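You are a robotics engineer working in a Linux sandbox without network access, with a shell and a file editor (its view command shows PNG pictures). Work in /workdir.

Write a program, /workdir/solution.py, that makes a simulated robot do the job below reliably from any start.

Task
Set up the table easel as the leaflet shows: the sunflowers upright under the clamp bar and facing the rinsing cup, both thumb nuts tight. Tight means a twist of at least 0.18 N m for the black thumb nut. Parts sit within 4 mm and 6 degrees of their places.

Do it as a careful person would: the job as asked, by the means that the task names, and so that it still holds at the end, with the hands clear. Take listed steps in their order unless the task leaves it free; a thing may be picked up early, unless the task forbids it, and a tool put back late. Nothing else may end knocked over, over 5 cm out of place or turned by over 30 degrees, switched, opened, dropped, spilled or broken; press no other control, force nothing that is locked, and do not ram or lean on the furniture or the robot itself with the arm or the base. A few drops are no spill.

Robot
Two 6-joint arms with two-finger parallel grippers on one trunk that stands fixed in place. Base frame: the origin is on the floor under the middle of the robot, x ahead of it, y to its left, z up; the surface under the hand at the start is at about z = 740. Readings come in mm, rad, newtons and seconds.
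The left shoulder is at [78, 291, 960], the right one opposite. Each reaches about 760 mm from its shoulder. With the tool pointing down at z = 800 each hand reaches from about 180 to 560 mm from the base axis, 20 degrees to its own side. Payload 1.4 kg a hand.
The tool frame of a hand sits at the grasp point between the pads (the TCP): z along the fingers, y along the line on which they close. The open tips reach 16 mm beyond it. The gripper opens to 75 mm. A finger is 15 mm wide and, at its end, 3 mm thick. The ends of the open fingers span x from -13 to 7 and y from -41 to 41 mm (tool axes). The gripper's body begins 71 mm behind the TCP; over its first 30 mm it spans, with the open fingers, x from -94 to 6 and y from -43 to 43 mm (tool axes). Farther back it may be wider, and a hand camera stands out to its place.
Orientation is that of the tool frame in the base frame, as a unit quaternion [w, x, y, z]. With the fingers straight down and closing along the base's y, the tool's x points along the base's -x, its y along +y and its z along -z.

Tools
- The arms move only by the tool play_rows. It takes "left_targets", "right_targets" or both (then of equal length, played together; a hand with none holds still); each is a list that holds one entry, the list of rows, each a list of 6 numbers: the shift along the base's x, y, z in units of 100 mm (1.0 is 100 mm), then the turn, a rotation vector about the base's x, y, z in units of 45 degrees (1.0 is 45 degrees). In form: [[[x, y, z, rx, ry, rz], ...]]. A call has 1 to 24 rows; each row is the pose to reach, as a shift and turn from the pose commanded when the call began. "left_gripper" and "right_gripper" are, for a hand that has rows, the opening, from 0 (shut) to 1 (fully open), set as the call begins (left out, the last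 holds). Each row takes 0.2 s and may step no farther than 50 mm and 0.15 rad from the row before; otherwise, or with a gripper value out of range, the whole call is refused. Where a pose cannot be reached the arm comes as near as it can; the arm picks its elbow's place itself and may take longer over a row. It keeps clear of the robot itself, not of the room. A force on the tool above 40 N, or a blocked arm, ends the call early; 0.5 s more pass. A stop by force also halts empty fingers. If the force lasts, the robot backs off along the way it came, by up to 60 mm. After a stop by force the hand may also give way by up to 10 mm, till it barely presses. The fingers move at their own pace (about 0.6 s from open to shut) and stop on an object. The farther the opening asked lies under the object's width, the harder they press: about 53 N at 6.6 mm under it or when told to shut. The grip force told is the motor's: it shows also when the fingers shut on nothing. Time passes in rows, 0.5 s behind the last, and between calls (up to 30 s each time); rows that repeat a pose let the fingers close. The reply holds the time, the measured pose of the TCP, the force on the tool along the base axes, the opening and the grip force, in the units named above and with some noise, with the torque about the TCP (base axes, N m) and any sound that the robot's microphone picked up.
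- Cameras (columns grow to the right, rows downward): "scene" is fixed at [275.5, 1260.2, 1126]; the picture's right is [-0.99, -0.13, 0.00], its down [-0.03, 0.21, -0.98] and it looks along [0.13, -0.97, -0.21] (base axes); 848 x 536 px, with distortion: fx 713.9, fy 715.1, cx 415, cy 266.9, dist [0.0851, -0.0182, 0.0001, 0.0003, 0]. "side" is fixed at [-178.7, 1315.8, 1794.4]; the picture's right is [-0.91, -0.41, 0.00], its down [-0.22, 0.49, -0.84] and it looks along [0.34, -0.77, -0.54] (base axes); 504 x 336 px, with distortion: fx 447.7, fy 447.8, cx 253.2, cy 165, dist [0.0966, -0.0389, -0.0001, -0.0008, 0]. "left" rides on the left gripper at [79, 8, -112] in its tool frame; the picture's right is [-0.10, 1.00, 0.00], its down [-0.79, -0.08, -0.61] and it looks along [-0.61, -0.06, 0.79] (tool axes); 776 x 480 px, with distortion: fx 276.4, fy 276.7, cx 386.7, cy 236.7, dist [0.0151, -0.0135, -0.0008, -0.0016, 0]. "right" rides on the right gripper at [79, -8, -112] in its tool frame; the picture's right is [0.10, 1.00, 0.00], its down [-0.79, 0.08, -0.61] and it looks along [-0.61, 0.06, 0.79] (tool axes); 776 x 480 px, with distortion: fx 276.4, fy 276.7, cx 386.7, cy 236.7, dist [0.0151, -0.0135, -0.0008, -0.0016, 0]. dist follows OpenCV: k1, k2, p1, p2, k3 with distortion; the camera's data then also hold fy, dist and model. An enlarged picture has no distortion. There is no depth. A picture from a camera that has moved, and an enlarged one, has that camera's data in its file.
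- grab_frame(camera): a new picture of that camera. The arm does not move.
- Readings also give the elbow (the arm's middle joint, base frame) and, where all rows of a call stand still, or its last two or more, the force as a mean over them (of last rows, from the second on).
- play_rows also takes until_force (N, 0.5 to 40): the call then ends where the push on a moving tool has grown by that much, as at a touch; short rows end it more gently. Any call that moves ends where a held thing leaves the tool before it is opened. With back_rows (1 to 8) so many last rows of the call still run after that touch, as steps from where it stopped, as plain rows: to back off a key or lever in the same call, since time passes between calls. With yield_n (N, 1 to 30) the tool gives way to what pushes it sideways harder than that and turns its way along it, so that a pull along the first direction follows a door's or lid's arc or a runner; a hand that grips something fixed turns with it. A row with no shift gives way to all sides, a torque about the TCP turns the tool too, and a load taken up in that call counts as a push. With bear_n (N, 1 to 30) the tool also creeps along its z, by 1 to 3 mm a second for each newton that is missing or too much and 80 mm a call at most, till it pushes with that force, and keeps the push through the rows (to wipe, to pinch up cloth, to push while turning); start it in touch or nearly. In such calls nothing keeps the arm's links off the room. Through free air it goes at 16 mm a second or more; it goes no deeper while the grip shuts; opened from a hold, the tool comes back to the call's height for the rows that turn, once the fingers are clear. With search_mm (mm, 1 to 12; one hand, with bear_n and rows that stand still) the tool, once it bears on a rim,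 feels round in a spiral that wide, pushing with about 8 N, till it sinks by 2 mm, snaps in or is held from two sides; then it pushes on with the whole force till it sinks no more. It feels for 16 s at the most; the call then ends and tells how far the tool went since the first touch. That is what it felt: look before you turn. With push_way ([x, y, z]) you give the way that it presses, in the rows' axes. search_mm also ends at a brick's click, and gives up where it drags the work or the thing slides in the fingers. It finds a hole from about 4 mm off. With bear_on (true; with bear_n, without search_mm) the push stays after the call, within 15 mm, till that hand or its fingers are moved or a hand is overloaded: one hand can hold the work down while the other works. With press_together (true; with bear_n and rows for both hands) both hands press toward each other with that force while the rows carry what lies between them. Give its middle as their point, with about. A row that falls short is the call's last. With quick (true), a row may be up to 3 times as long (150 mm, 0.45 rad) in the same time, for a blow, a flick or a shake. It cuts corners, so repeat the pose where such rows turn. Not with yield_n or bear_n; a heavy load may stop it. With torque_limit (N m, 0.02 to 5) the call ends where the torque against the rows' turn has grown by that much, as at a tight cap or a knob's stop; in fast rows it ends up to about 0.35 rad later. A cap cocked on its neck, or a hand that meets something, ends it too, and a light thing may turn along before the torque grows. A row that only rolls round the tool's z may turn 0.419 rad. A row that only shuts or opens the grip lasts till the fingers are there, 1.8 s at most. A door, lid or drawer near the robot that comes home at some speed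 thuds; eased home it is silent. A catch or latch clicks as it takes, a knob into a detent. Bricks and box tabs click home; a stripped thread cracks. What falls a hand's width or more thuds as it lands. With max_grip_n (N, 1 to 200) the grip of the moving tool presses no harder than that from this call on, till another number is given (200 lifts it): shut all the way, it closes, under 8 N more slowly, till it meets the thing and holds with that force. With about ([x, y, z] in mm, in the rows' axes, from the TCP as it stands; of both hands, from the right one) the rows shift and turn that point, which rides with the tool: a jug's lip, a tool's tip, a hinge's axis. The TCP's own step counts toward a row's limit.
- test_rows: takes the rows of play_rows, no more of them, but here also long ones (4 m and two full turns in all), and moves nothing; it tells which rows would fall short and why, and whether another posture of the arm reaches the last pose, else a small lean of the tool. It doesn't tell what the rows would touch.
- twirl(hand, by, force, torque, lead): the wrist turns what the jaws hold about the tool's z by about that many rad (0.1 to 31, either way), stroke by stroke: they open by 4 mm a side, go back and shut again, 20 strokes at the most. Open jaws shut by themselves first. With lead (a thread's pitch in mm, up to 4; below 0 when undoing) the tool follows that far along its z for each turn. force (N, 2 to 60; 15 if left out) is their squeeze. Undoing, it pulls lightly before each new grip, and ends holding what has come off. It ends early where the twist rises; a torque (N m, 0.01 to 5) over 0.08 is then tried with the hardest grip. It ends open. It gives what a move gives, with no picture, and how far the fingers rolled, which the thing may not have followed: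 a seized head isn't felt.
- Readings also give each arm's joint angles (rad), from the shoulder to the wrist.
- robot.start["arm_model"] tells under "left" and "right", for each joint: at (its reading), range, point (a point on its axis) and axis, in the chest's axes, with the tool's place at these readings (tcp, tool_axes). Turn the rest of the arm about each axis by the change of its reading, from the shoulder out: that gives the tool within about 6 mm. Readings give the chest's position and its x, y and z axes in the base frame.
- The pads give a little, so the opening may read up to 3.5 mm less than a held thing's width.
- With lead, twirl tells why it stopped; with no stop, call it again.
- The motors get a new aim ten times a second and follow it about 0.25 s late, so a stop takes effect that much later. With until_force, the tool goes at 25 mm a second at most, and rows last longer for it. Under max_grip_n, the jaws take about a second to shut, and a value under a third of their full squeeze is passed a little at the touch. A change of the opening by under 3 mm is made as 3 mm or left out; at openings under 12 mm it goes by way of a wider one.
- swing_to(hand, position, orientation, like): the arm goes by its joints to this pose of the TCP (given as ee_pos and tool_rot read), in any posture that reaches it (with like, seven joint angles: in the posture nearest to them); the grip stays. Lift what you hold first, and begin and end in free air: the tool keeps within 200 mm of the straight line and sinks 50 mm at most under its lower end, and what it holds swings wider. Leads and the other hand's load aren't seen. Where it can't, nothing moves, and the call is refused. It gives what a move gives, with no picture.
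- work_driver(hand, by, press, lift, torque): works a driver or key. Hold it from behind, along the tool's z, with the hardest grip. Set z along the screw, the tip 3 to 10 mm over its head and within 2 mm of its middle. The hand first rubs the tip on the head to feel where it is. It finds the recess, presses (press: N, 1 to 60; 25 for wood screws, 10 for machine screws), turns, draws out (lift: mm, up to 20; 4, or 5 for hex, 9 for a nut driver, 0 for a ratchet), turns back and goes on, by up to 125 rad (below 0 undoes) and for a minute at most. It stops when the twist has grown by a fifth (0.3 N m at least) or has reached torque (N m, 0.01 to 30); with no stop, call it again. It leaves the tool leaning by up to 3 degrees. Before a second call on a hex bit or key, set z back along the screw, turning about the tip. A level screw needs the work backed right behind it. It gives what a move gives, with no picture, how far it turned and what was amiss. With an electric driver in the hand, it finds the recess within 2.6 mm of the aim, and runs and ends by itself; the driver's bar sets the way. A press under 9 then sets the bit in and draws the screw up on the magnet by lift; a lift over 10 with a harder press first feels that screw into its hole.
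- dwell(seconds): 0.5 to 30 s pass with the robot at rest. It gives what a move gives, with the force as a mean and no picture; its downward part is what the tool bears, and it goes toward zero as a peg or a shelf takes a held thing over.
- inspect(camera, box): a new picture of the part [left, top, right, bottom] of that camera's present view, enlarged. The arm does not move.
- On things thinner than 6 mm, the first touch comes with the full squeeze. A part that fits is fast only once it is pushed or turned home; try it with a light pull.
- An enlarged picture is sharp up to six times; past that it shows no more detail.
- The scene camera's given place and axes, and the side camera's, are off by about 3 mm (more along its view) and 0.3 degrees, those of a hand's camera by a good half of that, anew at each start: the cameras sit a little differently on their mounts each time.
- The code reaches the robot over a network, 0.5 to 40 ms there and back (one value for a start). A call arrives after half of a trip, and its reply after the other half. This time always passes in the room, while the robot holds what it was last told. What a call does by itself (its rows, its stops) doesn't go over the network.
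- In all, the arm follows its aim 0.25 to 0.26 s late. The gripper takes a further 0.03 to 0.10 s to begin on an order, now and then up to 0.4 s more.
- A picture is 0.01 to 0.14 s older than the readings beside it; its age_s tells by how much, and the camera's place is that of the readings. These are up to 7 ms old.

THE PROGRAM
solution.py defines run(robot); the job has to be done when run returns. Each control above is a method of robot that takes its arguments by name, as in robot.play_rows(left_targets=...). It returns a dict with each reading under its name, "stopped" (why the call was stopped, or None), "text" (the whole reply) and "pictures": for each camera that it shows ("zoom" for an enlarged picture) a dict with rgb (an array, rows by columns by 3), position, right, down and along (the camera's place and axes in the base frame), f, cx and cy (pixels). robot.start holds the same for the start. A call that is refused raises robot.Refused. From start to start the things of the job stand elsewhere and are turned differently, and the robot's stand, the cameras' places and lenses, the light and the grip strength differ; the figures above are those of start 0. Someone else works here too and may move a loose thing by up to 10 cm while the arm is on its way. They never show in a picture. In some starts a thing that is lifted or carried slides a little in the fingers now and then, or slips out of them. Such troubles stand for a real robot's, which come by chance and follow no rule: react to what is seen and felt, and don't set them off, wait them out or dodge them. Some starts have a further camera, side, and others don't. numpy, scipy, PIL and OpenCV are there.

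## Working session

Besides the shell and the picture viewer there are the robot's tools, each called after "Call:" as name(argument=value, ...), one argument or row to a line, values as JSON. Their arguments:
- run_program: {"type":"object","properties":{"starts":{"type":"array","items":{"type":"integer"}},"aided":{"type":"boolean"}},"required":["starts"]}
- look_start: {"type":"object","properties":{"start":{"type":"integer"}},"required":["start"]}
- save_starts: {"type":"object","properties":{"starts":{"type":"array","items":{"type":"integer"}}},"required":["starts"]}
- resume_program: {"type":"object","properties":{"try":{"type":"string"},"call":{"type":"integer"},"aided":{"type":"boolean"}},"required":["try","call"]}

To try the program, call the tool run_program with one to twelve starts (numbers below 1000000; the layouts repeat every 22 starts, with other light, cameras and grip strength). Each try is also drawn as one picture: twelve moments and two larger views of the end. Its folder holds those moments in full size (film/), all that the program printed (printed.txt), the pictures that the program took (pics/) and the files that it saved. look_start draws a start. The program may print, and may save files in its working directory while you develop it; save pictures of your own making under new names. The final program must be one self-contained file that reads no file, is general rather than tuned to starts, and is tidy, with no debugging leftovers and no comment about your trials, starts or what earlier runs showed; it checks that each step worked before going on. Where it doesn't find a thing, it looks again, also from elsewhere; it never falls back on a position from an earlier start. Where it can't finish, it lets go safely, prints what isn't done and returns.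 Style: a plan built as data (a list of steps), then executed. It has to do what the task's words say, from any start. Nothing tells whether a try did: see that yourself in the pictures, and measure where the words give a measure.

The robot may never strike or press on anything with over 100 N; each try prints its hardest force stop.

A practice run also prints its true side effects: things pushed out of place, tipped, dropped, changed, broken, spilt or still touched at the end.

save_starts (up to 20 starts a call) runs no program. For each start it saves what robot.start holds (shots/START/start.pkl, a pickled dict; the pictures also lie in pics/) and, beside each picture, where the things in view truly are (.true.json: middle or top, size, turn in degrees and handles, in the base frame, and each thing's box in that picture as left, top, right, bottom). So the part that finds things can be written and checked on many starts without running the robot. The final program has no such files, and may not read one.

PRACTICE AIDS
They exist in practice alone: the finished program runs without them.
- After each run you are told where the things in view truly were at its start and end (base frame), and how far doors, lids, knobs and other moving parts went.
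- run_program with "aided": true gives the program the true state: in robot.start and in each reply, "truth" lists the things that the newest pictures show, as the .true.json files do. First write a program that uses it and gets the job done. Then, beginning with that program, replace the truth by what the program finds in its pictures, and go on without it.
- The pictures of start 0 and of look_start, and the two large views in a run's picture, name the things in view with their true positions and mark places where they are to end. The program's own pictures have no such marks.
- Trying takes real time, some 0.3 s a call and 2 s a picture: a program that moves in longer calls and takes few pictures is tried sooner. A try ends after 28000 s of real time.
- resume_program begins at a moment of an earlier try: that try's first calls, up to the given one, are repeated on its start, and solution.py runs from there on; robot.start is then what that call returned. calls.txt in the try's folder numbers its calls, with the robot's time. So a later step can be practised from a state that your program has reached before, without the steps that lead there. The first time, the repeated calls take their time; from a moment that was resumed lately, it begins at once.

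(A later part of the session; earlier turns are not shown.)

Call:
run_program(
  starts=[48,49,50,51,52,53,54,55,56,57,58,59],
)

```text
start 48: the program ran to its end; ended at 1136 s after 974 calls; force stops 0; side effects: none; picture: runs/034_start48/film.png
truly, at the start (base frame, mm): easel foot middle [559.0, -167.0, 760.0], turned -106.0 degrees; easel upright middle [489.0, 2.0, 747.0], turned -92.0 degrees; easel upright middle [539.0, 78.0, 747.0], turned -102.0 degrees; easel ledge middle [379.0, -381.0, 753.0], turned -78.0 degrees; sunflower canvas middle [651.0, -453.0, 811.0], turned -98.0 degrees; dark clamp bar middle [513.0, -417.0, 749.0], turned 60.0 degrees; easel head bar middle [445.0, 159.0, 747.0], turned -170.0 degrees; rinsing cup middle [444.0, 244.0, 765.0], turned 6.0 degrees; black thumb nut middle [396.0, -126.0, 747.0], turned -47.0 degrees; black thumb nut middle [634.0, 346.0, 747.0], turned 92.0 degrees; black rim ring middle [420.0, 700.0, 748.0], turned -90.0 degrees
truly, at the end (base frame, mm): easel foot middle [481.0, -207.0, 760.0], turned -60.0 degrees; easel upright middle [473.0, -143.0, 873.0], turned -61.0 degrees; easel upright middle [533.0, -247.0, 873.0], turned -61.0 degrees; easel ledge middle [494.0, -201.0, 819.0], turned -60.0 degrees; sunflower canvas middle [485.0, -204.0, 883.0], turned -60.0 degrees; dark clamp bar middle [493.0, -201.0, 949.0], turned -60.0 degrees; easel head bar middle [503.0, -195.0, 987.0], turned 120.0 degrees; rinsing cup middle [439.0, -232.0, 771.0], turned -55.0 degrees; black thumb nut middle [473.0, -143.0, 1001.0], turned -132.0 degrees; black thumb nut middle [533.0, -247.0, 1001.0], turned 10.0 degrees; black rim ring middle [420.0, 700.0, 748.0],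 turned -90.0 degrees
done | 0 setbacks []

start 49: the program ran to its end; ended at 485 s after 601 calls; force stops 0; side effects: none; picture: runs/034_start49/film.png
truly, at the start (base frame, mm): easel foot middle [441.0, -90.0, 760.0], turned 174.0 degrees; easel upright middle [433.0, 66.0, 747.0], turned -102.0 degrees; easel upright middle [511.0, 156.0, 747.0], turned -83.0 degrees; easel ledge middle [312.0, -341.0, 753.0], turned 86.0 degrees; sunflower canvas middle [583.0, -333.0, 811.0], turned -113.0 degrees; dark clamp bar middle [433.0, -291.0, 749.0], turned 118.0 degrees; easel head bar middle [416.0, 250.0, 747.0], turned 19.0 degrees; rinsing cup middle [566.0, 329.0, 765.0], turned 174.0 degrees; black thumb nut middle [317.0, 393.0, 747.0], turned 122.0 degrees; black thumb nut middle [283.0, 308.0, 747.0], turned 92.0 degrees; canvas block middle [583.0, -333.0, 749.0], turned -113.0 degrees
truly, at the end (base frame, mm): easel foot middle [457.0, -100.0, 760.0], turned -180.0 degrees; easel upright middle [397.0, -125.0, 873.0], turned -180.0 degrees; easel upright middle [518.0, -123.0, 874.0], turned -180.0 degrees; easel ledge middle [457.0, -113.0, 819.0], turned -179.0 degrees; sunflower canvas middle [542.0, -210.0, 797.0], turned -147.0 degrees; dark clamp bar middle [433.0, -291.0, 749.0], turned 118.0 degrees; easel head bar middle [416.0, 250.0, 747.0], turned 19.0 degrees; rinsing cup middle [566.0, 329.0, 765.0], turned 174.0 degrees; black thumb nut middle [317.0, 393.0, 747.0], turned 122.0 degrees; black thumb nut middle [283.0, 308.0, 747.0], turned 92.0 degrees
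GAVE UP: stand the canvas in the ledge | 11 setbacks ['): the held thing left the tool; the commanded pose is now the measured one', 'put the second upright into the foot: the post slipped out of the fingers']

start 50: the program ran to its end; ended at 1140 s after 902 calls; force stops 0; side effects: none; picture: runs/034_start50/film.png
truly, at the start (base frame, mm): easel foot middle [407.0, -172.0, 760.0], turned -22.0 degrees; easel upright middle [473.0, 11.0, 747.0], turned -92.0 degrees; easel upright middle [448.0, 62.0, 747.0], turned -91.0 degrees; easel ledge middle [308.0, -459.0, 753.0], turned 86.0 degrees; sunflower canvas middle [537.0, -454.0, 811.0], turned -78.0 degrees; dark clamp bar middle [402.0, -418.0, 749.0], turned -104.0 degrees; easel head bar middle [421.0, 210.0, 747.0], turned -66.0 degrees; rinsing cup middle [550.0, 174.0, 765.0], turned -88.0 degrees; black thumb nut middle [503.0, 344.0, 747.0], turned 130.0 degrees; black thumb nut middle [293.0, 180.0, 747.0], turned 170.0 degrees; canvas block middle [537.0, -454.0, 749.0], turned -78.0 degrees
truly, at the end (base frame, mm): easel foot middle [458.0, -172.0, 760.0], turned 41.0 degrees; easel upright middle [487.0, -115.0, 874.0], turned -139.0 degrees; easel upright middle [397.0, -193.0, 874.0], turned -139.0 degrees; easel ledge middle [449.0, -162.0, 819.0], turned 41.0 degrees; sunflower canvas middle [456.0, -169.0, 883.0], turned 41.0 degrees; dark clamp bar middle [450.0, -164.0, 949.0], turned 41.0 degrees; easel head bar middle [443.0, -155.0, 987.0], turned -140.0 degrees; rinsing cup middle [490.0, -211.0, 771.0], turned -51.0 degrees; black thumb nut middle [488.0, -116.0, 1001.0], turned -58.0 degrees; black thumb nut middle [398.0, -193.0, 1001.0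], turned 117.0 degrees; black rim ring middle [370.0, 700.0, 748.0], turned -90.0 degrees; canvas block middle [536.0, -455.0, 749.0], turned -79.0 degrees
done | 0 setbacks []

start 51: the program ran to its end; ended at 1193 s after 970 calls; force stops 0; side effects: none; picture: runs/034_start51/film.png
truly, at the start (base frame, mm): easel foot middle [534.0, -44.0, 760.0], turned -110.0 degrees; easel upright middle [508.0, 127.0, 747.0], turned -86.0 degrees; easel upright middle [449.0, 192.0, 747.0], turned -89.0 degrees; easel ledge middle [325.0, -395.0, 753.0], turned 80.0 degrees; sunflower canvas middle [607.0, -353.0, 811.0], turned -57.0 degrees; dark clamp bar middle [447.0, -470.0, 749.0], turned -77.0 degrees; easel head bar middle [368.0, 252.0, 747.0], turned 174.0 degrees; rinsing cup middle [598.0, 353.0, 765.0], turned -53.0 degrees; black thumb nut middle [415.0, 409.0, 747.0], turned 63.0 degrees; black thumb nut middle [389.0, 331.0, 747.0], turned 50.0 degrees
truly, at the end (base frame, mm): easel foot middle [405.0, 39.0, 760.0], turned -61.0 degrees; easel upright middle [455.0, -1.0, 873.0], turned -61.0 degrees; easel upright middle [397.0, 103.0, 873.0], turned 119.0 degrees; easel ledge middle [417.0, 46.0, 819.0], turned -61.0 degrees; sunflower canvas middle [406.0, 41.0, 883.0], turned -61.0 degrees; dark clamp bar middle [416.0, 45.0, 949.0], turned -61.0 degrees; easel head bar middle [426.0, 51.0, 987.0], turned 119.0 degrees; rinsing cup middle [361.0, 15.0, 771.0], turned 53.0 degrees; black thumb nut middle [455.0, -1.0, 1001.0], turned 93.0 degrees; black thumb nut middle [397.0, 103.0, 1001.0], turned -63.0 degrees; black rim ring middle [370.0, 800.0, 748.0], turned -90.0 degrees
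done | 2 setbacks ['put the first upright into the foot: the post slipped out of the fingers', 'stand the canvas in the ledge: the canvas slipped out of the fingers']

start 52: the program ran to its end; ended at 395 s after 480 calls; force stops 0; side effects: te canvas is still touched; picture: runs/034_start52/film.png
truly, at the start (base frame, mm): easel foot middle [536.0, -32.0, 760.0], turned 77.0 degrees; easel upright middle [449.0, 125.0, 747.0], turned -90.0 degrees; easel upright middle [445.0, 187.0, 747.0], turned -82.0 degrees; easel ledge middle [339.0, -190.0, 753.0], turned -77.0 degrees; sunflower canvas middle [575.0, -308.0, 811.0], turned -92.0 degrees; dark clamp bar middle [377.0, -444.0, 749.0], turned -59.0 degrees; easel head bar middle [505.0, 453.0, 747.0], turned 29.0 degrees; rinsing cup middle [636.0, 223.0, 765.0], turned 164.0 degrees; black thumb nut middle [432.0, 359.0, 747.0], turned -6.0 degrees; black thumb nut middle [334.0, 322.0, 747.0], turned 107.0 degrees
truly, at the end (base frame, mm): easel foot middle [387.0, 95.0, 760.0], turned 102.0 degrees; easel upright middle [352.0, 149.0, 874.0], turned -78.0 degrees; easel upright middle [376.0, 31.0, 874.0], turned -78.0 degrees; easel ledge middle [374.0, 91.0, 819.0], turned 102.0 degrees; sunflower canvas middle [562.0, -300.0, 835.0], turned -92.0 degrees; dark clamp bar middle [377.0, -444.0, 749.0], turned -59.0 degrees; easel head bar middle [505.0, 453.0, 747.0], turned 29.0 degrees; rinsing cup middle [636.0, 223.0, 765.0], turned 164.0 degrees; black thumb nut middle [432.0, 359.0, 747.0], turned -6.0 degrees; black thumb nut middle [334.0, 322.0, 747.0], turned 107.0 degrees; canvas block middle [564.0, -306.0, 749.0], turned -92.0 degrees; leaflet middle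 [778.0, -99.0, 873.0], turned -91.0 degrees
GAVE UP: stand the canvas in the ledge | 28 setbacks ['slide the ledge down the uprights: the ledge does not go in', 'stand the canvas in the ledge: the right arm cannot reach so far']

start 53: the program ran to its end; ended at 1141 s after 916 calls; force stops 0; side effects: none; picture: runs/034_start53/film.png
truly, at the start (base frame, mm): easel foot middle [556.0, -105.0, 760.0], turned -6.0 degrees; easel upright middle [553.0, 29.0, 747.0], turned -90.0 degrees; easel upright middle [537.0, 90.0, 747.0], turned -91.0 degrees; easel ledge middle [366.0, -391.0, 753.0], turned 79.0 degrees; sunflower canvas middle [632.0, -372.0, 811.0], turned -102.0 degrees; dark clamp bar middle [502.0, -378.0, 749.0], turned -84.0 degrees; easel head bar middle [481.0, 146.0, 747.0], turned -7.0 degrees; rinsing cup middle [745.0, 146.0, 765.0], turned 38.0 degrees; black thumb nut middle [517.0, 256.0, 747.0], turned -117.0 degrees; black thumb nut middle [339.0, -174.0, 747.0], turned 122.0 degrees; black rim ring middle [420.0, 700.0, 748.0], turned -90.0 degrees
truly, at the end (base frame, mm): easel foot middle [409.0, -10.0, 760.0], turned 86.0 degrees; easel upright middle [381.0, -68.0, 874.0], turned -94.0 degrees; easel upright middle [389.0, 51.0, 874.0], turned 87.0 degrees; easel ledge middle [395.0, -9.0, 819.0], turned 86.0 degrees; sunflower canvas middle [407.0, -10.0, 883.0], turned 86.0 degrees; dark clamp bar middle [398.0, -9.0, 949.0], turned 86.0 degrees; easel head bar middle [385.0, -9.0, 987.0], turned -93.0 degrees; rinsing cup middle [459.0, -13.0, 771.0], turned 37.0 degrees; black thumb nut middle [390.0, 51.0, 1001.0], turned -129.0 degrees; black thumb nut middle [382.0, -68.0, 1001.0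], turned 83.0 degrees; black rim ring middle [420.0, 700.0, 748.0], turned -90.0 degrees
done | 1 setbacks ['slide the ledge down the uprights: the ledge is not where it was expected']

start 54: the program ran to its end; ended at 1050 s after 856 calls; force stops 0; side effects: none; picture: runs/034_start54/film.png
truly, at the start (base frame, mm): easel foot middle [486.0, 19.0, 760.0], turned -170.0 degrees; easel upright middle [422.0, 165.0, 747.0], turned -92.0 degrees; easel upright middle [392.0, 249.0, 747.0], turned -87.0 degrees; easel ledge middle [304.0, -120.0, 753.0], turned 90.0 degrees; sunflower canvas middle [546.0, -279.0, 811.0], turned -102.0 degrees; dark clamp bar middle [436.0, -303.0, 749.0], turned 96.0 degrees; easel head bar middle [305.0, 348.0, 747.0], turned -161.0 degrees; rinsing cup middle [307.0, 454.0, 765.0], turned 100.0 degrees; black thumb nut middle [405.0, 419.0, 747.0], turned 4.0 degrees; black thumb nut middle [538.0, 354.0, 747.0], turned -45.0 degrees; canvas block middle [546.0, -279.0, 749.0], turned -102.0 degrees
truly, at the end (base frame, mm): easel foot middle [424.0, 135.0, 760.0], turned 121.0 degrees; easel upright middle [434.0, 71.0, 874.0], turned 121.0 degrees; easel upright middle [372.0, 174.0, 874.0], turned 121.0 degrees; easel ledge middle [412.0, 128.0, 819.0], turned 121.0 degrees; sunflower canvas middle [423.0, 133.0, 883.0], turned 121.0 degrees; dark clamp bar middle [414.0, 129.0, 949.0], turned 121.0 degrees; easel head bar middle [403.0, 123.0, 987.0], turned 121.0 degrees; rinsing cup middle [466.0, 161.0, 771.0], turned 27.0 degrees; black thumb nut middle [435.0, 72.0, 1001.0], turned 26.0 degrees; black thumb nut middle [373.0, 174.0, 1001.0], turned -47.0 degrees; black rim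 ring middle [320.0, 850.0, 748.0], turned -90.0 degrees
done | 1 setbacks ['put the first upright into the foot: the post slipped out of the fingers']

start 55: the program ran to its end; ended at 1118 s after 935 calls; force stops 0; side effects: none; picture: runs/034_start55/film.png
truly, at the start (base frame, mm): easel foot middle [610.0, -94.0, 760.0], turned 105.0 degrees; easel upright middle [567.0, 90.0, 747.0], turned -89.0 degrees; easel upright middle [549.0, 135.0, 747.0], turned -90.0 degrees; easel ledge middle [427.0, -317.0, 753.0], turned -95.0 degrees; sunflower canvas middle [684.0, -417.0, 811.0], turned -120.0 degrees; dark clamp bar middle [528.0, -394.0, 749.0], turned -82.0 degrees; easel head bar middle [551.0, 406.0, 747.0], turned -148.0 degrees; rinsing cup middle [540.0, 293.0, 765.0], turned 170.0 degrees; black thumb nut middle [467.0, 222.0, 747.0], turned 117.0 degrees; black thumb nut middle [410.0, 229.0, 747.0], turned 81.0 degrees
truly, at the end (base frame, mm): easel foot middle [475.0, -91.0, 760.0], turned -165.0 degrees; easel upright middle [423.0, -129.0, 874.0], turned -165.0 degrees; easel upright middle [539.0, -99.0, 874.0], turned -165.0 degrees; easel ledge middle [478.0, -104.0, 819.0], turned -165.0 degrees; sunflower canvas middle [477.0, -92.0, 883.0], turned -165.0 degrees; dark clamp bar middle [478.0, -102.0, 949.0], turned -165.0 degrees; easel head bar middle [480.0, -113.0, 987.0], turned -165.0 degrees; rinsing cup middle [462.0, -43.0, 771.0], turned 93.0 degrees; black thumb nut middle [538.0, -98.0, 1001.0], turned 97.0 degrees; black rim ring middle [470.0, 750.0, 748.0], turned -90.0 degrees
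done | 1 setbacks ['ghten the second thumb nut: the right arm stopped: it fell short of its aim']

start 56: the program ran to its end; ended at 1089 s after 890 calls; force stops 0; side effects: none; picture: runs/034_start56/film.png
truly, at the start (base frame, mm): easel foot middle [510.0, -119.0, 760.0], turned -120.0 degrees; easel upright middle [494.0, 68.0, 747.0], turned -89.0 degrees; easel upright middle [483.0, 143.0, 747.0], turned -89.0 degrees; easel ledge middle [397.0, -421.0, 753.0], turned -80.0 degrees; sunflower canvas middle [637.0, -415.0, 811.0], turned -78.0 degrees; dark clamp bar middle [530.0, -393.0, 749.0], turned -89.0 degrees; easel head bar middle [519.0, 209.0, 747.0], turned 4.0 degrees; rinsing cup middle [675.0, 223.0, 765.0], turned -152.0 degrees; black thumb nut middle [467.0, 276.0, 747.0], turned -144.0 degrees; black thumb nut middle [373.0, 213.0, 747.0], turned -158.0 degrees; black rim ring middle [420.0, 750.0, 748.0], turned -90.0 degrees
truly, at the end (base frame, mm): easel foot middle [373.0, -5.0, 760.0], turned 89.0 degrees; easel upright middle [347.0, -64.0, 873.0], turned -91.0 degrees; easel upright middle [349.0, 56.0, 873.0], turned -91.0 degrees; easel ledge middle [359.0, -4.0, 819.0], turned 89.0 degrees; sunflower canvas middle [369.0, -4.0, 883.0], turned 89.0 degrees; dark clamp bar middle [361.0, -4.0, 949.0], turned 89.0 degrees; easel head bar middle [348.0, -4.0, 987.0], turned -90.0 degrees; rinsing cup middle [422.0, -6.0, 771.0], turned 88.0 degrees; black thumb nut middle [349.0, 56.0, 1001.0], turned 168.0 degrees; black thumb nut middle [347.0, -64.0, 1001.0], turned -128.0 degrees; black rim ring middle [420.0, 750.0, 748.0], turned -90.0 degrees
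done | 1 setbacks ['tighten the second thumb nut: the nut is not where it was expected']

start 57: the program ran to its end; ended at 1032 s after 826 calls; force stops 0; side effects: none; picture: runs/034_start57/film.png
truly, at the start (base frame, mm): easel foot middle [440.0, -172.0, 760.0], turned -106.0 degrees; easel upright middle [416.0, 15.0, 747.0], turned -84.0 degrees; easel upright middle [448.0, 120.0, 747.0], turned -96.0 degrees; easel ledge middle [295.0, -470.0, 753.0], turned 83.0 degrees; sunflower canvas middle [505.0, -478.0, 811.0], turned -93.0 degrees; dark clamp bar middle [397.0, -436.0, 749.0], turned -76.0 degrees; easel head bar middle [491.0, 199.0, 747.0], turned -170.0 degrees; rinsing cup middle [609.0, 11.0, 765.0], turned 79.0 degrees; black thumb nut middle [362.0, 246.0, 747.0], turned -34.0 degrees; black thumb nut middle [257.0, 285.0, 747.0], turned -3.0 degrees; canvas block middle [505.0, -478.0, 749.0], turned -93.0 degrees
truly, at the end (base frame, mm): easel foot middle [440.0, -172.0, 760.0], turned -106.0 degrees; easel upright middle [447.0, -236.0, 873.0], turned -106.0 degrees; easel upright middle [480.0, -121.0, 873.0], turned -105.0 degrees; easel ledge middle [453.0, -175.0, 819.0], turned -106.0 degrees; sunflower canvas middle [442.0, -173.0, 883.0], turned -106.0 degrees; dark clamp bar middle [452.0, -175.0, 949.0], turned -106.0 degrees; easel head bar middle [463.0, -179.0, 987.0], turned -107.0 degrees; rinsing cup middle [392.0, -158.0, 771.0], turned 139.0 degrees; black thumb nut middle [480.0, -121.0, 1001.0], turned -21.0 degrees; black thumb nut middle [446.0, -235.0, 1001.0], turned -46.0 degrees; black rim ring middle [320.0, 700.0, 748.0], turned -90.0 degrees; canvas block middle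 [504.0, -477.0, 749.0], turned -93.0 degrees
done | 1 setbacks ['set the rinsing cup in its recess: the cup slipped out of the fingers']

start 58: the program ran to its end; ended at 1035 s after 852 calls; force stops 0; side effects: none; picture: runs/034_start58/film.png
truly, at the start (base frame, mm): easel foot middle [405.0, -114.0, 760.0], turned 86.0 degrees; easel upright middle [412.0, 41.0, 747.0], turned -90.0 degrees; easel upright middle [436.0, 147.0, 747.0], turned -90.0 degrees; easel ledge middle [278.0, -404.0, 753.0], turned 81.0 degrees; sunflower canvas middle [608.0, -396.0, 811.0], turned -110.0 degrees; dark clamp bar middle [427.0, -415.0, 749.0], turned -110.0 degrees; easel head bar middle [454.0, 356.0, 747.0], turned 44.0 degrees; rinsing cup middle [314.0, 348.0, 765.0], turned -30.0 degrees; black thumb nut middle [547.0, 233.0, 747.0], turned 130.0 degrees; black thumb nut middle [566.0, -45.0, 747.0], turned -58.0 degrees; leaflet middle [719.0, -56.0, 873.0], turned -89.0 degrees
truly, at the end (base frame, mm): easel foot middle [373.0, -24.0, 760.0], turned 90.0 degrees; easel upright middle [350.0, 36.0, 874.0], turned -90.0 degrees; easel upright middle [349.0, -84.0, 874.0], turned -90.0 degrees; easel ledge middle [360.0, -24.0, 819.0], turned 90.0 degrees; sunflower canvas middle [372.0, -24.0, 882.0], turned 90.0 degrees; dark clamp bar middle [362.0, -24.0, 948.0], turned 90.0 degrees; easel head bar middle [350.0, -24.0, 987.0], turned -90.0 degrees; rinsing cup middle [423.0, -25.0, 771.0], turned -61.0 degrees; black thumb nut middle [351.0, 35.0, 1001.0], turned 72.0 degrees; black thumb nut middle [351.0, -83.0, 1001.0], turned -65.0 degrees; black rim ring middle [320.0, 750.0, 748.0], turned -90.0 degrees
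done | 0 setbacks []

start 59: the program ran to its end; ended at 1169 s after 942 calls; force stops 0; side effects: none; picture: runs/034_start59/film.png
truly, at the start (base frame, mm): easel foot middle [463.0, -251.0, 760.0], turned 175.0 degrees; easel upright middle [420.0, -111.0, 747.0], turned -89.0 degrees; easel upright middle [365.0, -60.0, 747.0], turned -90.0 degrees; easel ledge middle [336.0, -541.0, 753.0], turned 80.0 degrees; sunflower canvas middle [488.0, -584.0, 811.0], turned -54.0 degrees; dark clamp bar middle [254.0, -309.0, 749.0], turned 77.0 degrees; easel head bar middle [496.0, 98.0, 747.0], turned 74.0 degrees; rinsing cup middle [236.0, -152.0, 765.0], turned -89.0 degrees; black thumb nut middle [529.0, -63.0, 747.0], turned 13.0 degrees; black thumb nut middle [240.0, 158.0, 747.0], turned -131.0 degrees; canvas block middle [488.0, -584.0, 749.0], turned -54.0 degrees; leaflet middle [748.0, -248.0, 873.0], turned -94.0 degrees
truly, at the end (base frame, mm): easel foot middle [491.0, -236.0, 760.0], turned -165.0 degrees; easel upright middle [440.0, -275.0, 873.0], turned -165.0 degrees; easel upright middle [556.0, -245.0, 873.0], turned -164.0 degrees; easel ledge middle [495.0, -250.0, 819.0], turned -165.0 degrees; sunflower canvas middle [492.0, -240.0, 883.0], turned 15.0 degrees; dark clamp bar middle [495.0, -249.0, 949.0], turned -165.0 degrees; easel head bar middle [497.0, -260.0, 987.0], turned 14.0 degrees; rinsing cup middle [478.0, -189.0, 771.0], turned 94.0 degrees; black thumb nut middle [556.0, -245.0, 1001.0], turned -7.0 degrees; black thumb nut middle [440.0, -275.0, 1001.0], turned 108.0 degrees; black rim ring middle [320.0, 550.0, 748.0], turned -90.0 degrees; canvas block middle [487.0, -583.0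, 749.0], turned -54.0 degrees; slotted turntable middle [465.0, 675.0, 760.0], turned -90.0 degrees
done | 3 setbacks ['put the first upright into the foot: the post slipped out of the fingers', 'put the second upright into the foot: the nut has been moved']
```

View /workdir/runs/034_start59/film.png

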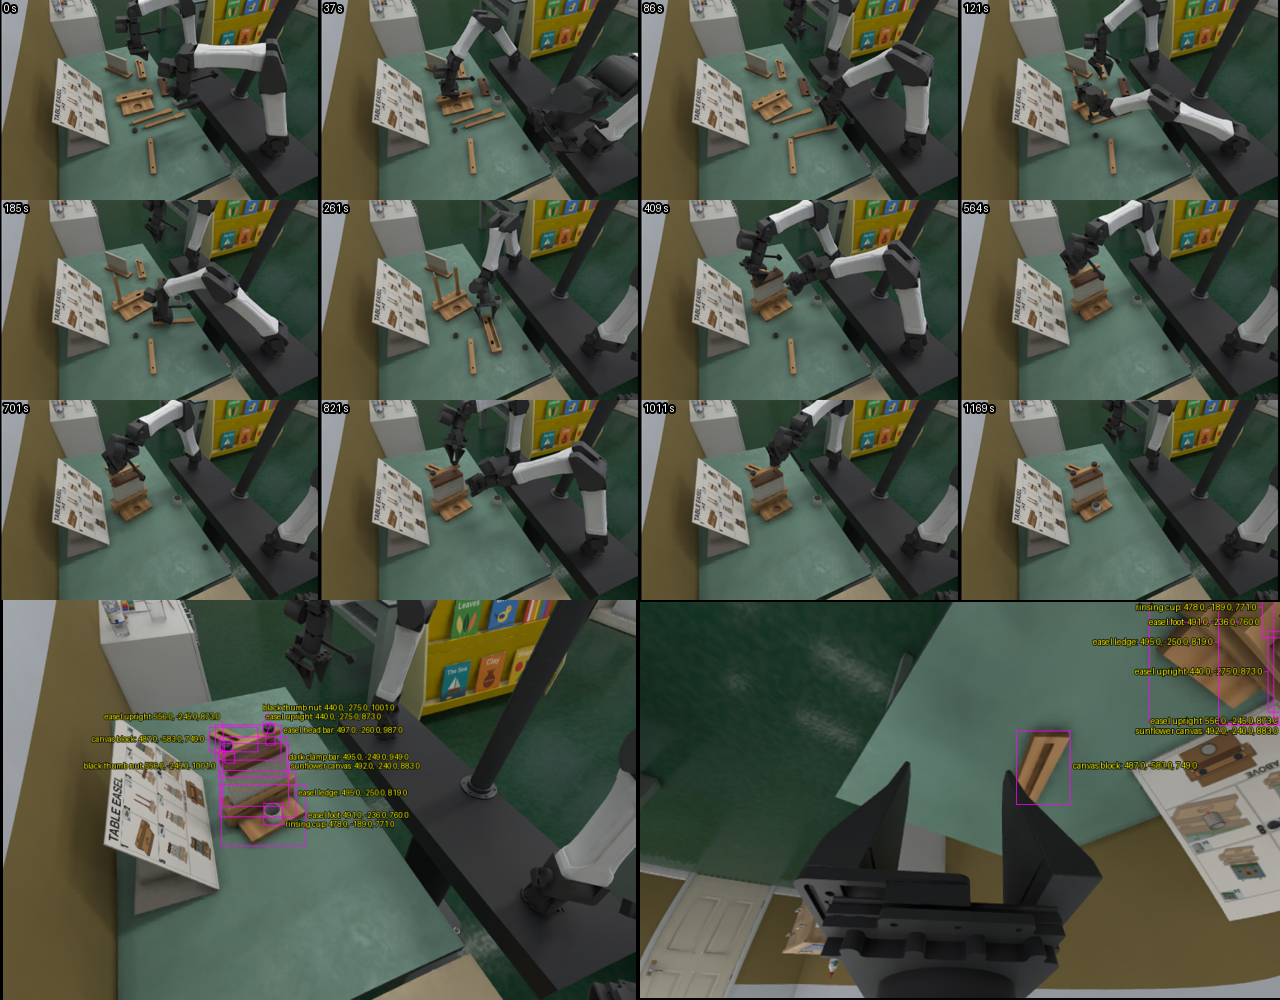

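```bash
cd /workdir; f=runs/034_start59/log.txt; grep -n -E "=====|ADOPT|scanned|slipped|moved$|lose" $f | cut -c1-330 | head -60
```

```text
1:===== [0 0s 3r] find the parts
6:   ADOPT foot [ 462. -254.  760.] x [-1.    0.08  0.  ] up [0. 0. 1.] TRUTH 
11:   ADOPT leaflet [ 742. -251.  872.] x [-0.07 -1.    0.  ] up [-0.  0.  1.] TRUTH 
16:   ADOPT canvas [ 485. -587.  811.] x [-0.59  0.81 -0.  ] up [0. 0. 1.] TRUTH 
21:   ADOPT ledge [ 332. -543.  753.] x [ 0.18  0.98 -0.  ] up [0. 0. 1.] TRUTH 
26:   ADOPT post1 [360. -60. 747.] x [ 0. -1. -0.] up [1. 0. 0.] TRUTH 
31:   ADOPT post2 [ 415. -112.  747.] x [ 0.02 -1.   -0.  ] up [1.   0.02 0.  ] TRUTH 
36:   ADOPT clamp [ 249. -310.  749.] x [ 0.22  0.97 -0.  ] up [0. 0. 1.] TRUTH 
41:   ADOPT head [490. 101. 747.] x [ 0.27  0.96 -0.  ] up [-0.  0.  1.] TRUTH 
46:   ADOPT cup [ 231. -149.  765.] x [ 1. -0.  0.] up [-0.  0.  1.] TRUTH 
51:   ADOPT nut1 [524. -61. 747.] x [1. 0. 0.] up [-0. -0.  1.] TRUTH 
56:   ADOPT nut2 [235. 163. 747.] x [1.   0.01 0.  ] up [-0. -0.  1.] TRUTH 
61:   scanned: foot[457,-248,760]175 leaflet[742,-247,872]-94 canvas[481,-581,811]126 block[482,-581,749]126 ledge[330,-538,753]80 post1[359,-57,747]-90 post2[414,-108,747]-89 clamp[248,-305,749]77 head[490,101,747]74 cup[230,-149,765]0 nut1[523,-60,747]-0 nut2[235,162,747]-0
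66:   scanned: foot[457,-248,760]175 leaflet[742,-246,872]-94 canvas[481,-581,811]126 block[482,-581,749]126 ledge[330,-538,753]80 post1[359,-56,747]-90 post2[414,-108,747]-89 clamp[248,-305,749]77 head[491,101,747]74 cup[231,-149,765]0 nut1[524,-60,747]-1 nut2[236,163,747]-1
68:===== [21 17s 63r] stand the foot within reach
84:===== [38 45s 147r] lay the other parts within reach
87:===== [38 45s 173r] put the first upright into the foot
104:[52 65s 193r] lose post1
105:put the first upright into the foot: the post slipped out of the fingers
111:   ADOPT post1 [419. -81. 750.] x [-0.02 -1.    0.01] up [ 1.   -0.02  0.01] TRUTH 
116:   ADOPT nut1 [529. -29. 747.] x [ 1.   -0.01  0.  ] up [-0. -0.  1.] TRUTH 
121:   scanned: foot[486,-231,760]-166 leaflet[744,-244,872]-94 canvas[484,-579,811]126 block[484,-579,749]126 ledge[332,-536,753]80 post1[418,-83,747]-92 post2[416,-106,747]-89 clamp[250,-303,749]77 head[492,103,747]74 cup[232,-147,765]-0 nut1[528,-29,747]-1 nut2[236,164,747]-1
126:[68 85s 240r] lose post1
131:   ADOPT post1 [341.  28. 746.] x [-0.1  -1.    0.01] up [ 1.   -0.1   0.01] TRUTH 
136:   scanned: foot[487,-233,760]-166 leaflet[745,-245,872]-94 canvas[485,-581,811]126 block[485,-581,749]126 ledge[333,-537,753]80 post1[342,27,746]-96 post2[417,-107,747]-89 clamp[251,-305,749]77 head[493,102,747]74 cup[233,-149,765]-1 nut1[529,-30,747]-0 nut2[238,162,747]-1
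182:===== [115 128s 315r] put the second upright into the foot
187:[122 141s 325r] lose nut1
188:put the second upright into the foot: the nut has been moved
194:   ADOPT nut1 [531. -28. 747.] x [ 1. -0.  0.] up [-0. -0.  1.] TRUTH 
199:   scanned: foot[487,-233,760]-165 leaflet[745,-245,872]-94 canvas[486,-581,811]126 block[487,-581,749]126 ledge[335,-538,753]80 post1[551,-242,873]-166 post2[417,-108,747]-89 clamp[252,-306,749]77 head[493,101,747]74 cup[233,-150,765]-1 nut1[531,-28,747]-0 nut2[237,161,747]-1
234:[163 175s 368r] lose post2
235:put the second upright into the foot: the post slipped out of the fingers
241:   ADOPT post2 [317. -33. 747.] x [-0.28 -0.96  0.  ] up [ 0.96 -0.28 -0.  ] TRUTH 
246:   scanned: foot[487,-233,760]-165 leaflet[745,-245,872]-94 canvas[487,-581,811]126 block[487,-581,749]126 ledge[335,-539,753]80 post1[551,-242,873]-166 post2[328,-37,747]-106 clamp[252,-306,749]77 head[492,101,747]74 cup[233,-150,765]-3 nut1[531,-28,747]-0 nut2[237,161,747]-1
293:===== [214 216s 427r] stand the easel within reach
296:===== [214 216s 433r] slide the ledge down the uprights
385:===== [301 304s 539r] stand the canvas in the ledge
429:===== [343 355s 597r] slide the clamp bar onto the canvas
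498:===== [403 414s 674r] put the head bar on the studs
552:===== [443 455s 721r] tighten the first thumb nut
800:===== [668 784s 1151r] tighten the second thumb nut
1066:===== [896 1110s 1657r] set the rinsing cup in its recess
1107:===== [938 1160s 1721r] take the hands clear
```

```bash
cd /workdir; cat src/i_tfind.py
```

```text
# ---------------------------------------------------------------- finding the parts

MAP_CELL, MAP_CORNER, MAP_SIZE = 3.0, np.array([150.0, -690.0]), (460, 290)
ROUGH = np.diag(doubt((6.0, 6.0, 5.0), (2.5, 2.5, 3.0)) ** 2)
CANVAS_RISE = 6.0
LEANINGS = [(sign * roll * DEG, sign * pitch * DEG) for roll, pitch in ((12, 0), (24, 0), (0, 6), (0, 12))
            for sign in (1, -1)]
Guess = namedtuple("Guess", "score backing pose outline picture")
Trial = namedtuple("Trial", "surplus found pose")


def map_points(level):
    y, x = np.indices(MAP_SIZE) * MAP_CELL
    return np.dstack([x + MAP_CORNER[0], y + MAP_CORNER[1], np.full(MAP_SIZE, TABLE + level)])


class Outline:
    """The footprint of a part that rests on the table in one way."""

    def __init__(self, kind, turn):
        shape, rest = SHAPES[kind], pose(R=rot(turn))
        bodies = [apply(rest, solid.corners) for solid in shape.solids[:2 if kind == "post" else None]]
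        lo, hi = np.vstack(bodies).min(0), np.vstack(bodies).max(0)
        shift, top = -np.r_[(lo + hi)[:2] / 2, lo[2]], hi[2] - lo[2]
        self.rest, self.bodies = shifted(rest, shift), [corners + shift for corners in bodies]
        self.paint = dict(nut="black", cup="grey").get(kind, "wood")
        self.levels = (1, PLATE_TOP) if kind == "foot" else (0.3 * top, top - 1)
        upright = kind in ("nut", "cup") and abs(rest[2, 2]) > 0.9
        self.headings = np.arange(0, 1 if upright else 360 if kind == "foot" else 180, 5) * DEG
        self.flips = (0.0,) if upright or kind in ("foot", "head", "block") else (0.0, math.pi)
        self.half = int(np.linalg.norm(np.vstack(self.bodies)[:, :2], axis=1).max() / MAP_CELL) + 6

    def template(self, heading):
        inside = np.zeros((2 * self.half + 1,) * 2, np.uint8)
        for corners in self.bodies:
            cells = (corners @ rot(EZ * heading).T)[:, :2] / MAP_CELL + self.half
            cv2.fillConvexPoly(inside, cv2.convexHull(np.rint(cells * 16).astype(np.int32)), 1, shift=4)
        ring = (cv2.distanceTransform(1 - inside, cv2.DIST_L2, 3) < 4.2) & (inside == 0)
        return (inside / inside.sum() - ring / ring.sum()).astype(np.float32)

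    def scores(self, picture, mask):
        """A map for each heading: up to 1 for the paint within the outline, and 1 for its lack around it."""
        column = np.min([picture.mapped(mask, level) for level in self.levels], axis=0)
        for heading in self.headings:
            yield cv2.filter2D(column, -1, self.template(heading), borderType=cv2.BORDER_CONSTANT)


class Face:
    """The same for a standing part that is known by one flat face, given by its lower and upper middles."""

    headings, flips = np.arange(0, 360, 5) * DEG, (0.0,)

    def __init__(self, paint, half, low, high, front=-1, rise=0.0):
        self.paint, self.front, self.rest = paint, front, pose(rise * EZ)
        low, high = np.array(low) + rise * EZ, np.array(high) + rise * EZ
        step, across = 9.0 * unit(high - low), np.linspace(9.0 - half, half - 9.0, 5)
        inside, outside = [(x, 1 / 15) for x in across], [(x, -1 / 16) for x in across]
        sides = [(x, -1 / 16) for x in (-half - 9.0, half + 9.0)]
        self.rows = [(low - step, outside), (high + step, outside)]
        self.rows += [(middle, inside + sides) for middle in (low + step, (low + high) / 2, high - step)]

    def scores(self, picture, mask):
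        rim, sight = 100, picture.world.camera(picture.camera)[:3, 3] - map_points(0.0)
        levels = [np.pad(picture.mapped(mask, middle[2]), rim) for middle, _ in self.rows]
        for heading in self.headings:
            total, R = np.zeros(MAP_SIZE, np.float32), rot(EZ * heading)
            for level, (middle, points) in zip(levels, self.rows):
                for x, weight in points:
                    i, j = np.rint((R @ (middle + x * EX))[:2] / MAP_CELL).astype(int) + rim
                    total += weight * level[j:j + MAP_SIZE[0], i:i + MAP_SIZE[1]]
            yield total * (sight @ R[:, 1] * self.front > -60.0)


OUTLINES = dict({kind: [Outline(kind, turn) for turn in turns] for kind, turns in RESTS.items()},
                leaflet=[Face("paper", 210.0, (0, 0, 2.0), (0, 152, 264.0))],
                canvas=[Face("sky", 90.0, (0, -7.5, 22), (0, -7.5, 130), -1, CANVAS_RISE),
                        Face("paper", 90.0, (0, 7.5, 12), (0, 7.5, 130), 1, CANVAS_RISE)])


def blobs(mask, least, convex=True):
    """The outlines of a mask's patches of at least so many pixels, the largest first."""
    contours = cv2.findContours(mask.astype(np.uint8), cv2.RETR_EXTERNAL, cv2.CHAIN_APPROX_SIMPLE)[0]
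    contours = [c for c in sorted(contours, key=cv2.contourArea, reverse=True) if cv2.contourArea(c) >= least]
    return [cv2.convexHull(c) for c in contours] if convex else contours


def filled(outlines, size):
    mask = np.zeros(size, np.uint8)
    for outline in outlines:
        cv2.fillPoly(mask, [outline], 1)
    return mask


class Picture:
    """A view's colours, sorted into kinds of paint and laid out as maps of the table."""

    def __init__(self, world, view, camera):
        self.world, self.view, self.camera = world, view, camera
        rgb = view.smooth + 6.0
        tones = np.dstack([np.log(rgb[..., 0] / rgb[..., 1]), np.log(rgb[..., 2] / rgb[..., 1]), np.log(rgb.mean(-1))])
        samples = self.mapped(tones, 0.0)[60:-60, 50:150].reshape(-1, 3)
        samples = samples[samples[:, 0] < -0.1]
        table = np.median(samples, axis=0) if len(samples) > 200 else np.array([-0.23, -0.13, 4.7])
        red, blue, light = np.moveaxis(tones - table, -1, 0)
        coloured, wood = (np.hypot(red, blue) - 0.1) / 0.05, (red - blue - 0.4) / 0.12
        grey, sky = np.minimum(coloured, -wood), (blue - red > 0.06) & (light > -0.3)
        paper, sky = (cv2.morphologyEx(mask.astype(np.uint8), cv2.MORPH_CLOSE, np.ones((5, 5), np.uint8))
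                      for mask in ((grey > 0) & (light > -0.15) & ~sky, sky))
        paints = dict(wood=wood, grey=grey, black=np.minimum(-wood, (-0.42 - light) / 0.12),
                      table=np.minimum(-coloured, (light + 0.35) / 0.1),
                      sky=2.0 * filled(blobs(sky, 60), red.shape) - 1,
                      paper=2.0 * filled(blobs(paper, 400, convex=False), red.shape) - 1)
        self.paints = {name: np.clip(mask, -1, 1).astype(np.float32) for name, mask in paints.items()}

    def mapped(self, image, level):
        """An image as it falls on the level plane at this height over the table; 0 where it shows nothing."""
        P = apply(inv(self.world.camera(self.camera)), map_points(level).reshape(-1, 3))
        uv = np.where(self.view.shows(P)[:, None], self.view.project(P), -9.0)
        uv = uv.astype(np.float32).reshape(MAP_SIZE + (2,))
        return cv2.remap(image, uv[..., 0], uv[..., 1], cv2.INTER_LINEAR)

    def table(self):
        """Map cells at the rim of the largest patch of bare table."""
        bare = cv2.erode((self.mapped(self.paints["table"], 0.0) > 0).astype(np.uint8), np.ones((5, 5), np.uint8))
        return blobs(bare, 1500)[:1]

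    def uncovered(self):
        """Where the picture shows neither the robot nor a known part, but for the block while the canvas is sought."""
        free, back = np.ones(self.view.rgb.shape[:2], np.uint8), inv(self.world.camera(self.camera))
        parts = self.world.parts
        for owner, bodies in self.world.screens(self.camera).items():
            for solid, T, grow in bodies if parts["canvas"].sure or owner is not parts["block"] else ():
                P = apply(back @ T, solid.corners * (grow if solid is BALL else 1.0))
                if (P[:, 2] > 5).sum() > 2:
                    cv2.fillConvexPoly(free, cv2.convexHull(self.view.project(P[P[:, 2] > 5]).astype(np.int32)), 0)
        return cv2.erode(free, np.ones((3, 3), np.uint8))

    def ratings(self, outline):
        """For each map cell: the outline's best score there, and at which heading."""
        best, headings = np.zeros(MAP_SIZE, np.float32), np.zeros(MAP_SIZE)
        mask = self.paints[outline.paint] * self.uncovered()
        for heading, scores in zip(outline.headings, outline.scores(self, mask)):
            headings[scores > best] = heading
            np.maximum(best, scores, out=best)
        return best, headings


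def guesses(outline, pictures, table):
    """The best spots for an outline in each picture, with the backing that the other pictures give them."""
    ratings, found = [picture.ratings(outline) for picture in pictures], []
    for picture, (scores, headings) in zip(pictures, ratings):
        left = scores * table
        for _ in range(3):
            j, i = np.unravel_index(left.argmax(), MAP_SIZE)
            near = [other[max(j - 5, 0):j + 6, max(i - 5, 0):i + 6].max()
                    for other, _ in ratings if other is not scores]
            if left[j, i] > 0.6:
                T = flat_pose(*(MAP_CORNER + MAP_CELL * np.array([i, j])), headings[j, i])
                backing = sum(max(score - 0.8, 0.0) for score in near)
                found.append(Guess(float(left[j, i]), backing, T, outline, picture))
            left[max(j - 10, 0):j + 11, max(i - 10, 0):i + 11] = 0.0
    return found


class Finder:
    """Looks over the table for parts whose place is not known."""

    def __init__(self, rig):
        self.rig, self.world, self.patches = rig, rig.world, []

    def scan(self, cameras, thorough=False):
        """Take pictures and look in them for every part whose place is not known; if thorough, also for fallen ones."""
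        world, views = self.world, [(self.rig.picture(camera), camera) for camera in cameras]
        fits = [world.see(view, camera) for view, camera in views]
        for part in world.present():
            some = [fit[part.name] for fit in fits if part.name in fit]
            unseen = some and max(fit.found for fit in some) < 0.4 and max(fit.expected for fit in some) > 12
            if unseen and part.parent is None:
                part.sure = False
        pictures = [Picture(world, view, camera) for view, camera in views]
        self.patches += [patch for picture in pictures for patch in picture.table()]
        table = filled([cv2.convexHull(np.vstack(self.patches))] if self.patches else [], MAP_SIZE)
        for part in world.parts.values():
            hidden_block = part.kind == "block" and not world.parts["canvas"].sure
            if part.sure or world.carrier(part) or hidden_block or part.parent and not thorough:
                continue
            if self.find(part, pictures, OUTLINES[part.kind][:None if thorough or part.dropped else 1], table):
                found = [part] + self.under(part)
                for view, camera in views:
                    world.see(view, camera, found)

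    def rim(self):
        """Points on the table: where things stand, and well within the bare patch on which three pictures agree."""
        votes = sum((filled([patch], MAP_SIZE) for patch in self.patches), np.zeros(MAP_SIZE))
        inner = blobs(cv2.erode((votes > 2).astype(np.uint8), np.ones((15, 15), np.uint8)), 1500)[:1]
        return np.vstack([apply(self.world.place(part), part.shape.corners)[:, :2] for part in self.world.present()]
                         + [MAP_CORNER + MAP_CELL * cells[:, 0] for cells in inner])

    def under(self, part):
        """The canvas stands on its block."""
        block = self.world.parts["block"]
        if part.kind != "canvas":
            return []
        spot = flat_pose(*part.local[:2, 3], yaw_of(part.local))
        self.world.put(block, None, spot, doubt((8, 4, 0.05), (0.02, 0.02, 2)))
        return [block]

    def gap(self, part, points):
        """How near these points of a part come to the other things; negative within one."""
        world = self.world
        return min((solid.distance(apply(inv(world.place(other)), points)).min() for other in world.present()
                    if other.sure and other is not part for solid in other.shape.solids), default=np.inf)

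    def may_lean(self, part, T):
        return part.dropped and part.kind != "canvas" and self.gap(part, apply(T, part.shape.skin)) < 10.0

    def poses(self, part, guess):
        """The ways in which a part may lie at a guess: flat, or, if it has fallen, leaning on what is next to it."""
        for flip in guess.outline.flips:
            T = guess.pose @ flat_pose(0, 0, flip, 0) @ guess.outline.rest
            yield T
            along = unit(T[:3, (part.shape.hi - part.shape.lo).argmax()] * (1, 1, 0) + 1e-9)
            for roll, pitch in LEANINGS if self.may_lean(part, T) else ():
                yield grounded(part, turned(T, roll * along + pitch * np.cross(EZ, along), apply(T, part.shape.middle)))

    def trials(self, part, guess, view):
        """Fits of a guess's possible poses to a view: how many more edges were found than missed, and what share."""
        world, camera = self.world, guess.picture.camera
        bodies = besides(world.screens(camera), part)
        for T in self.poses(part, guess):
            fit = align(view, world.camera(camera), part.shape, T, self.leeway(part), bodies + self.stand(part, T))
            found, count = (fit.found, fit.expected) if fit else (0.0, 0.0)
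            yield Trial(count * (2 * found - 1), found * count / (count + 1.0), T)

    @staticmethod
    def leeway(part):
        return ROUGH * dict(leaflet=6, canvas=2).get(part.kind, 1)

    @staticmethod
    def stand(part, T):
        return [(SHAPES["block"].solids[0], shifted(T, -CANVAS_RISE * EZ), 0.0)] if part.kind == "canvas" else []

    def find(self, part, pictures, outlines, table):
        """Try the likeliest spots for a part, each in an enlarged picture."""
        world = self.world
        spots = [guess for outline in outlines for guess in guesses(outline, pictures, table)
                 if self.gap(part, apply(guess.pose @ outline.rest, part.shape.middle[None])) > -4.0]
        spots = sorted(spots, key=lambda guess: -guess.score - 0.5 * guess.backing)[:3 + 2 * len(outlines)]
        ranks = [max(trial.found for trial in self.trials(part, g, g.picture.view)) + 0.4 * g.score + 0.1 * g.backing
                 for g in spots]
        for k in np.argsort(ranks)[::-1][:3]:
            guess, camera = spots[k], spots[k].picture.camera
            corners = apply(inv(world.camera(camera)) @ guess.pose @ guess.outline.rest,
                            part.shape.middle + (part.shape.corners - part.shape.middle) * (1 + 25 / part.shape.radius))
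            box = world.lens[camera].box(corners)
            if ranks[k] < 0.9 or box is None:
                continue
            view = self.rig.picture(camera, box)
            alike = [g for g in spots
                     if g.picture is guess.picture and np.linalg.norm((g.pose - guess.pose)[:3, 3]) < 20]
            _, found, T = max((t for g in alike for t in self.trials(part, g, view)), key=lambda trial: trial.surplus)
            least = 0.5 if part.kind == "leaflet" else 0.64
            if found > least and found + 0.4 * guess.score + 0.1 * guess.backing > 1.2:
                self.adopt(part, T, view, camera)
                return True
        return False

    def adopt(self, part, T, view, camera):
        world, askew, corners = self.world, 5.0 * self.may_lean(part, T), apply(T, part.shape.corners)
        unevenness = doubt((0.02, 0.02, 0.3), (2.0, 0.1, 0.02)) if part.kind == "canvas" else doubt(0.05, 0.02)
        world.put(part, None, T, unevenness)
        lowest = corners[corners[:, 2] < corners[:, 2].min() + 1.0].mean(0)
        world.loosen(part, doubt((25, 25, askew / 4), (askew, askew, 6)), pose(lowest))
        screens = {**world.screens(camera), "stand": self.stand(part, T)}
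        J, fit = world.fit(view, camera, part, screens, self.leeway(part))
        if fit:
            world.take_in(part, J, fit)
```

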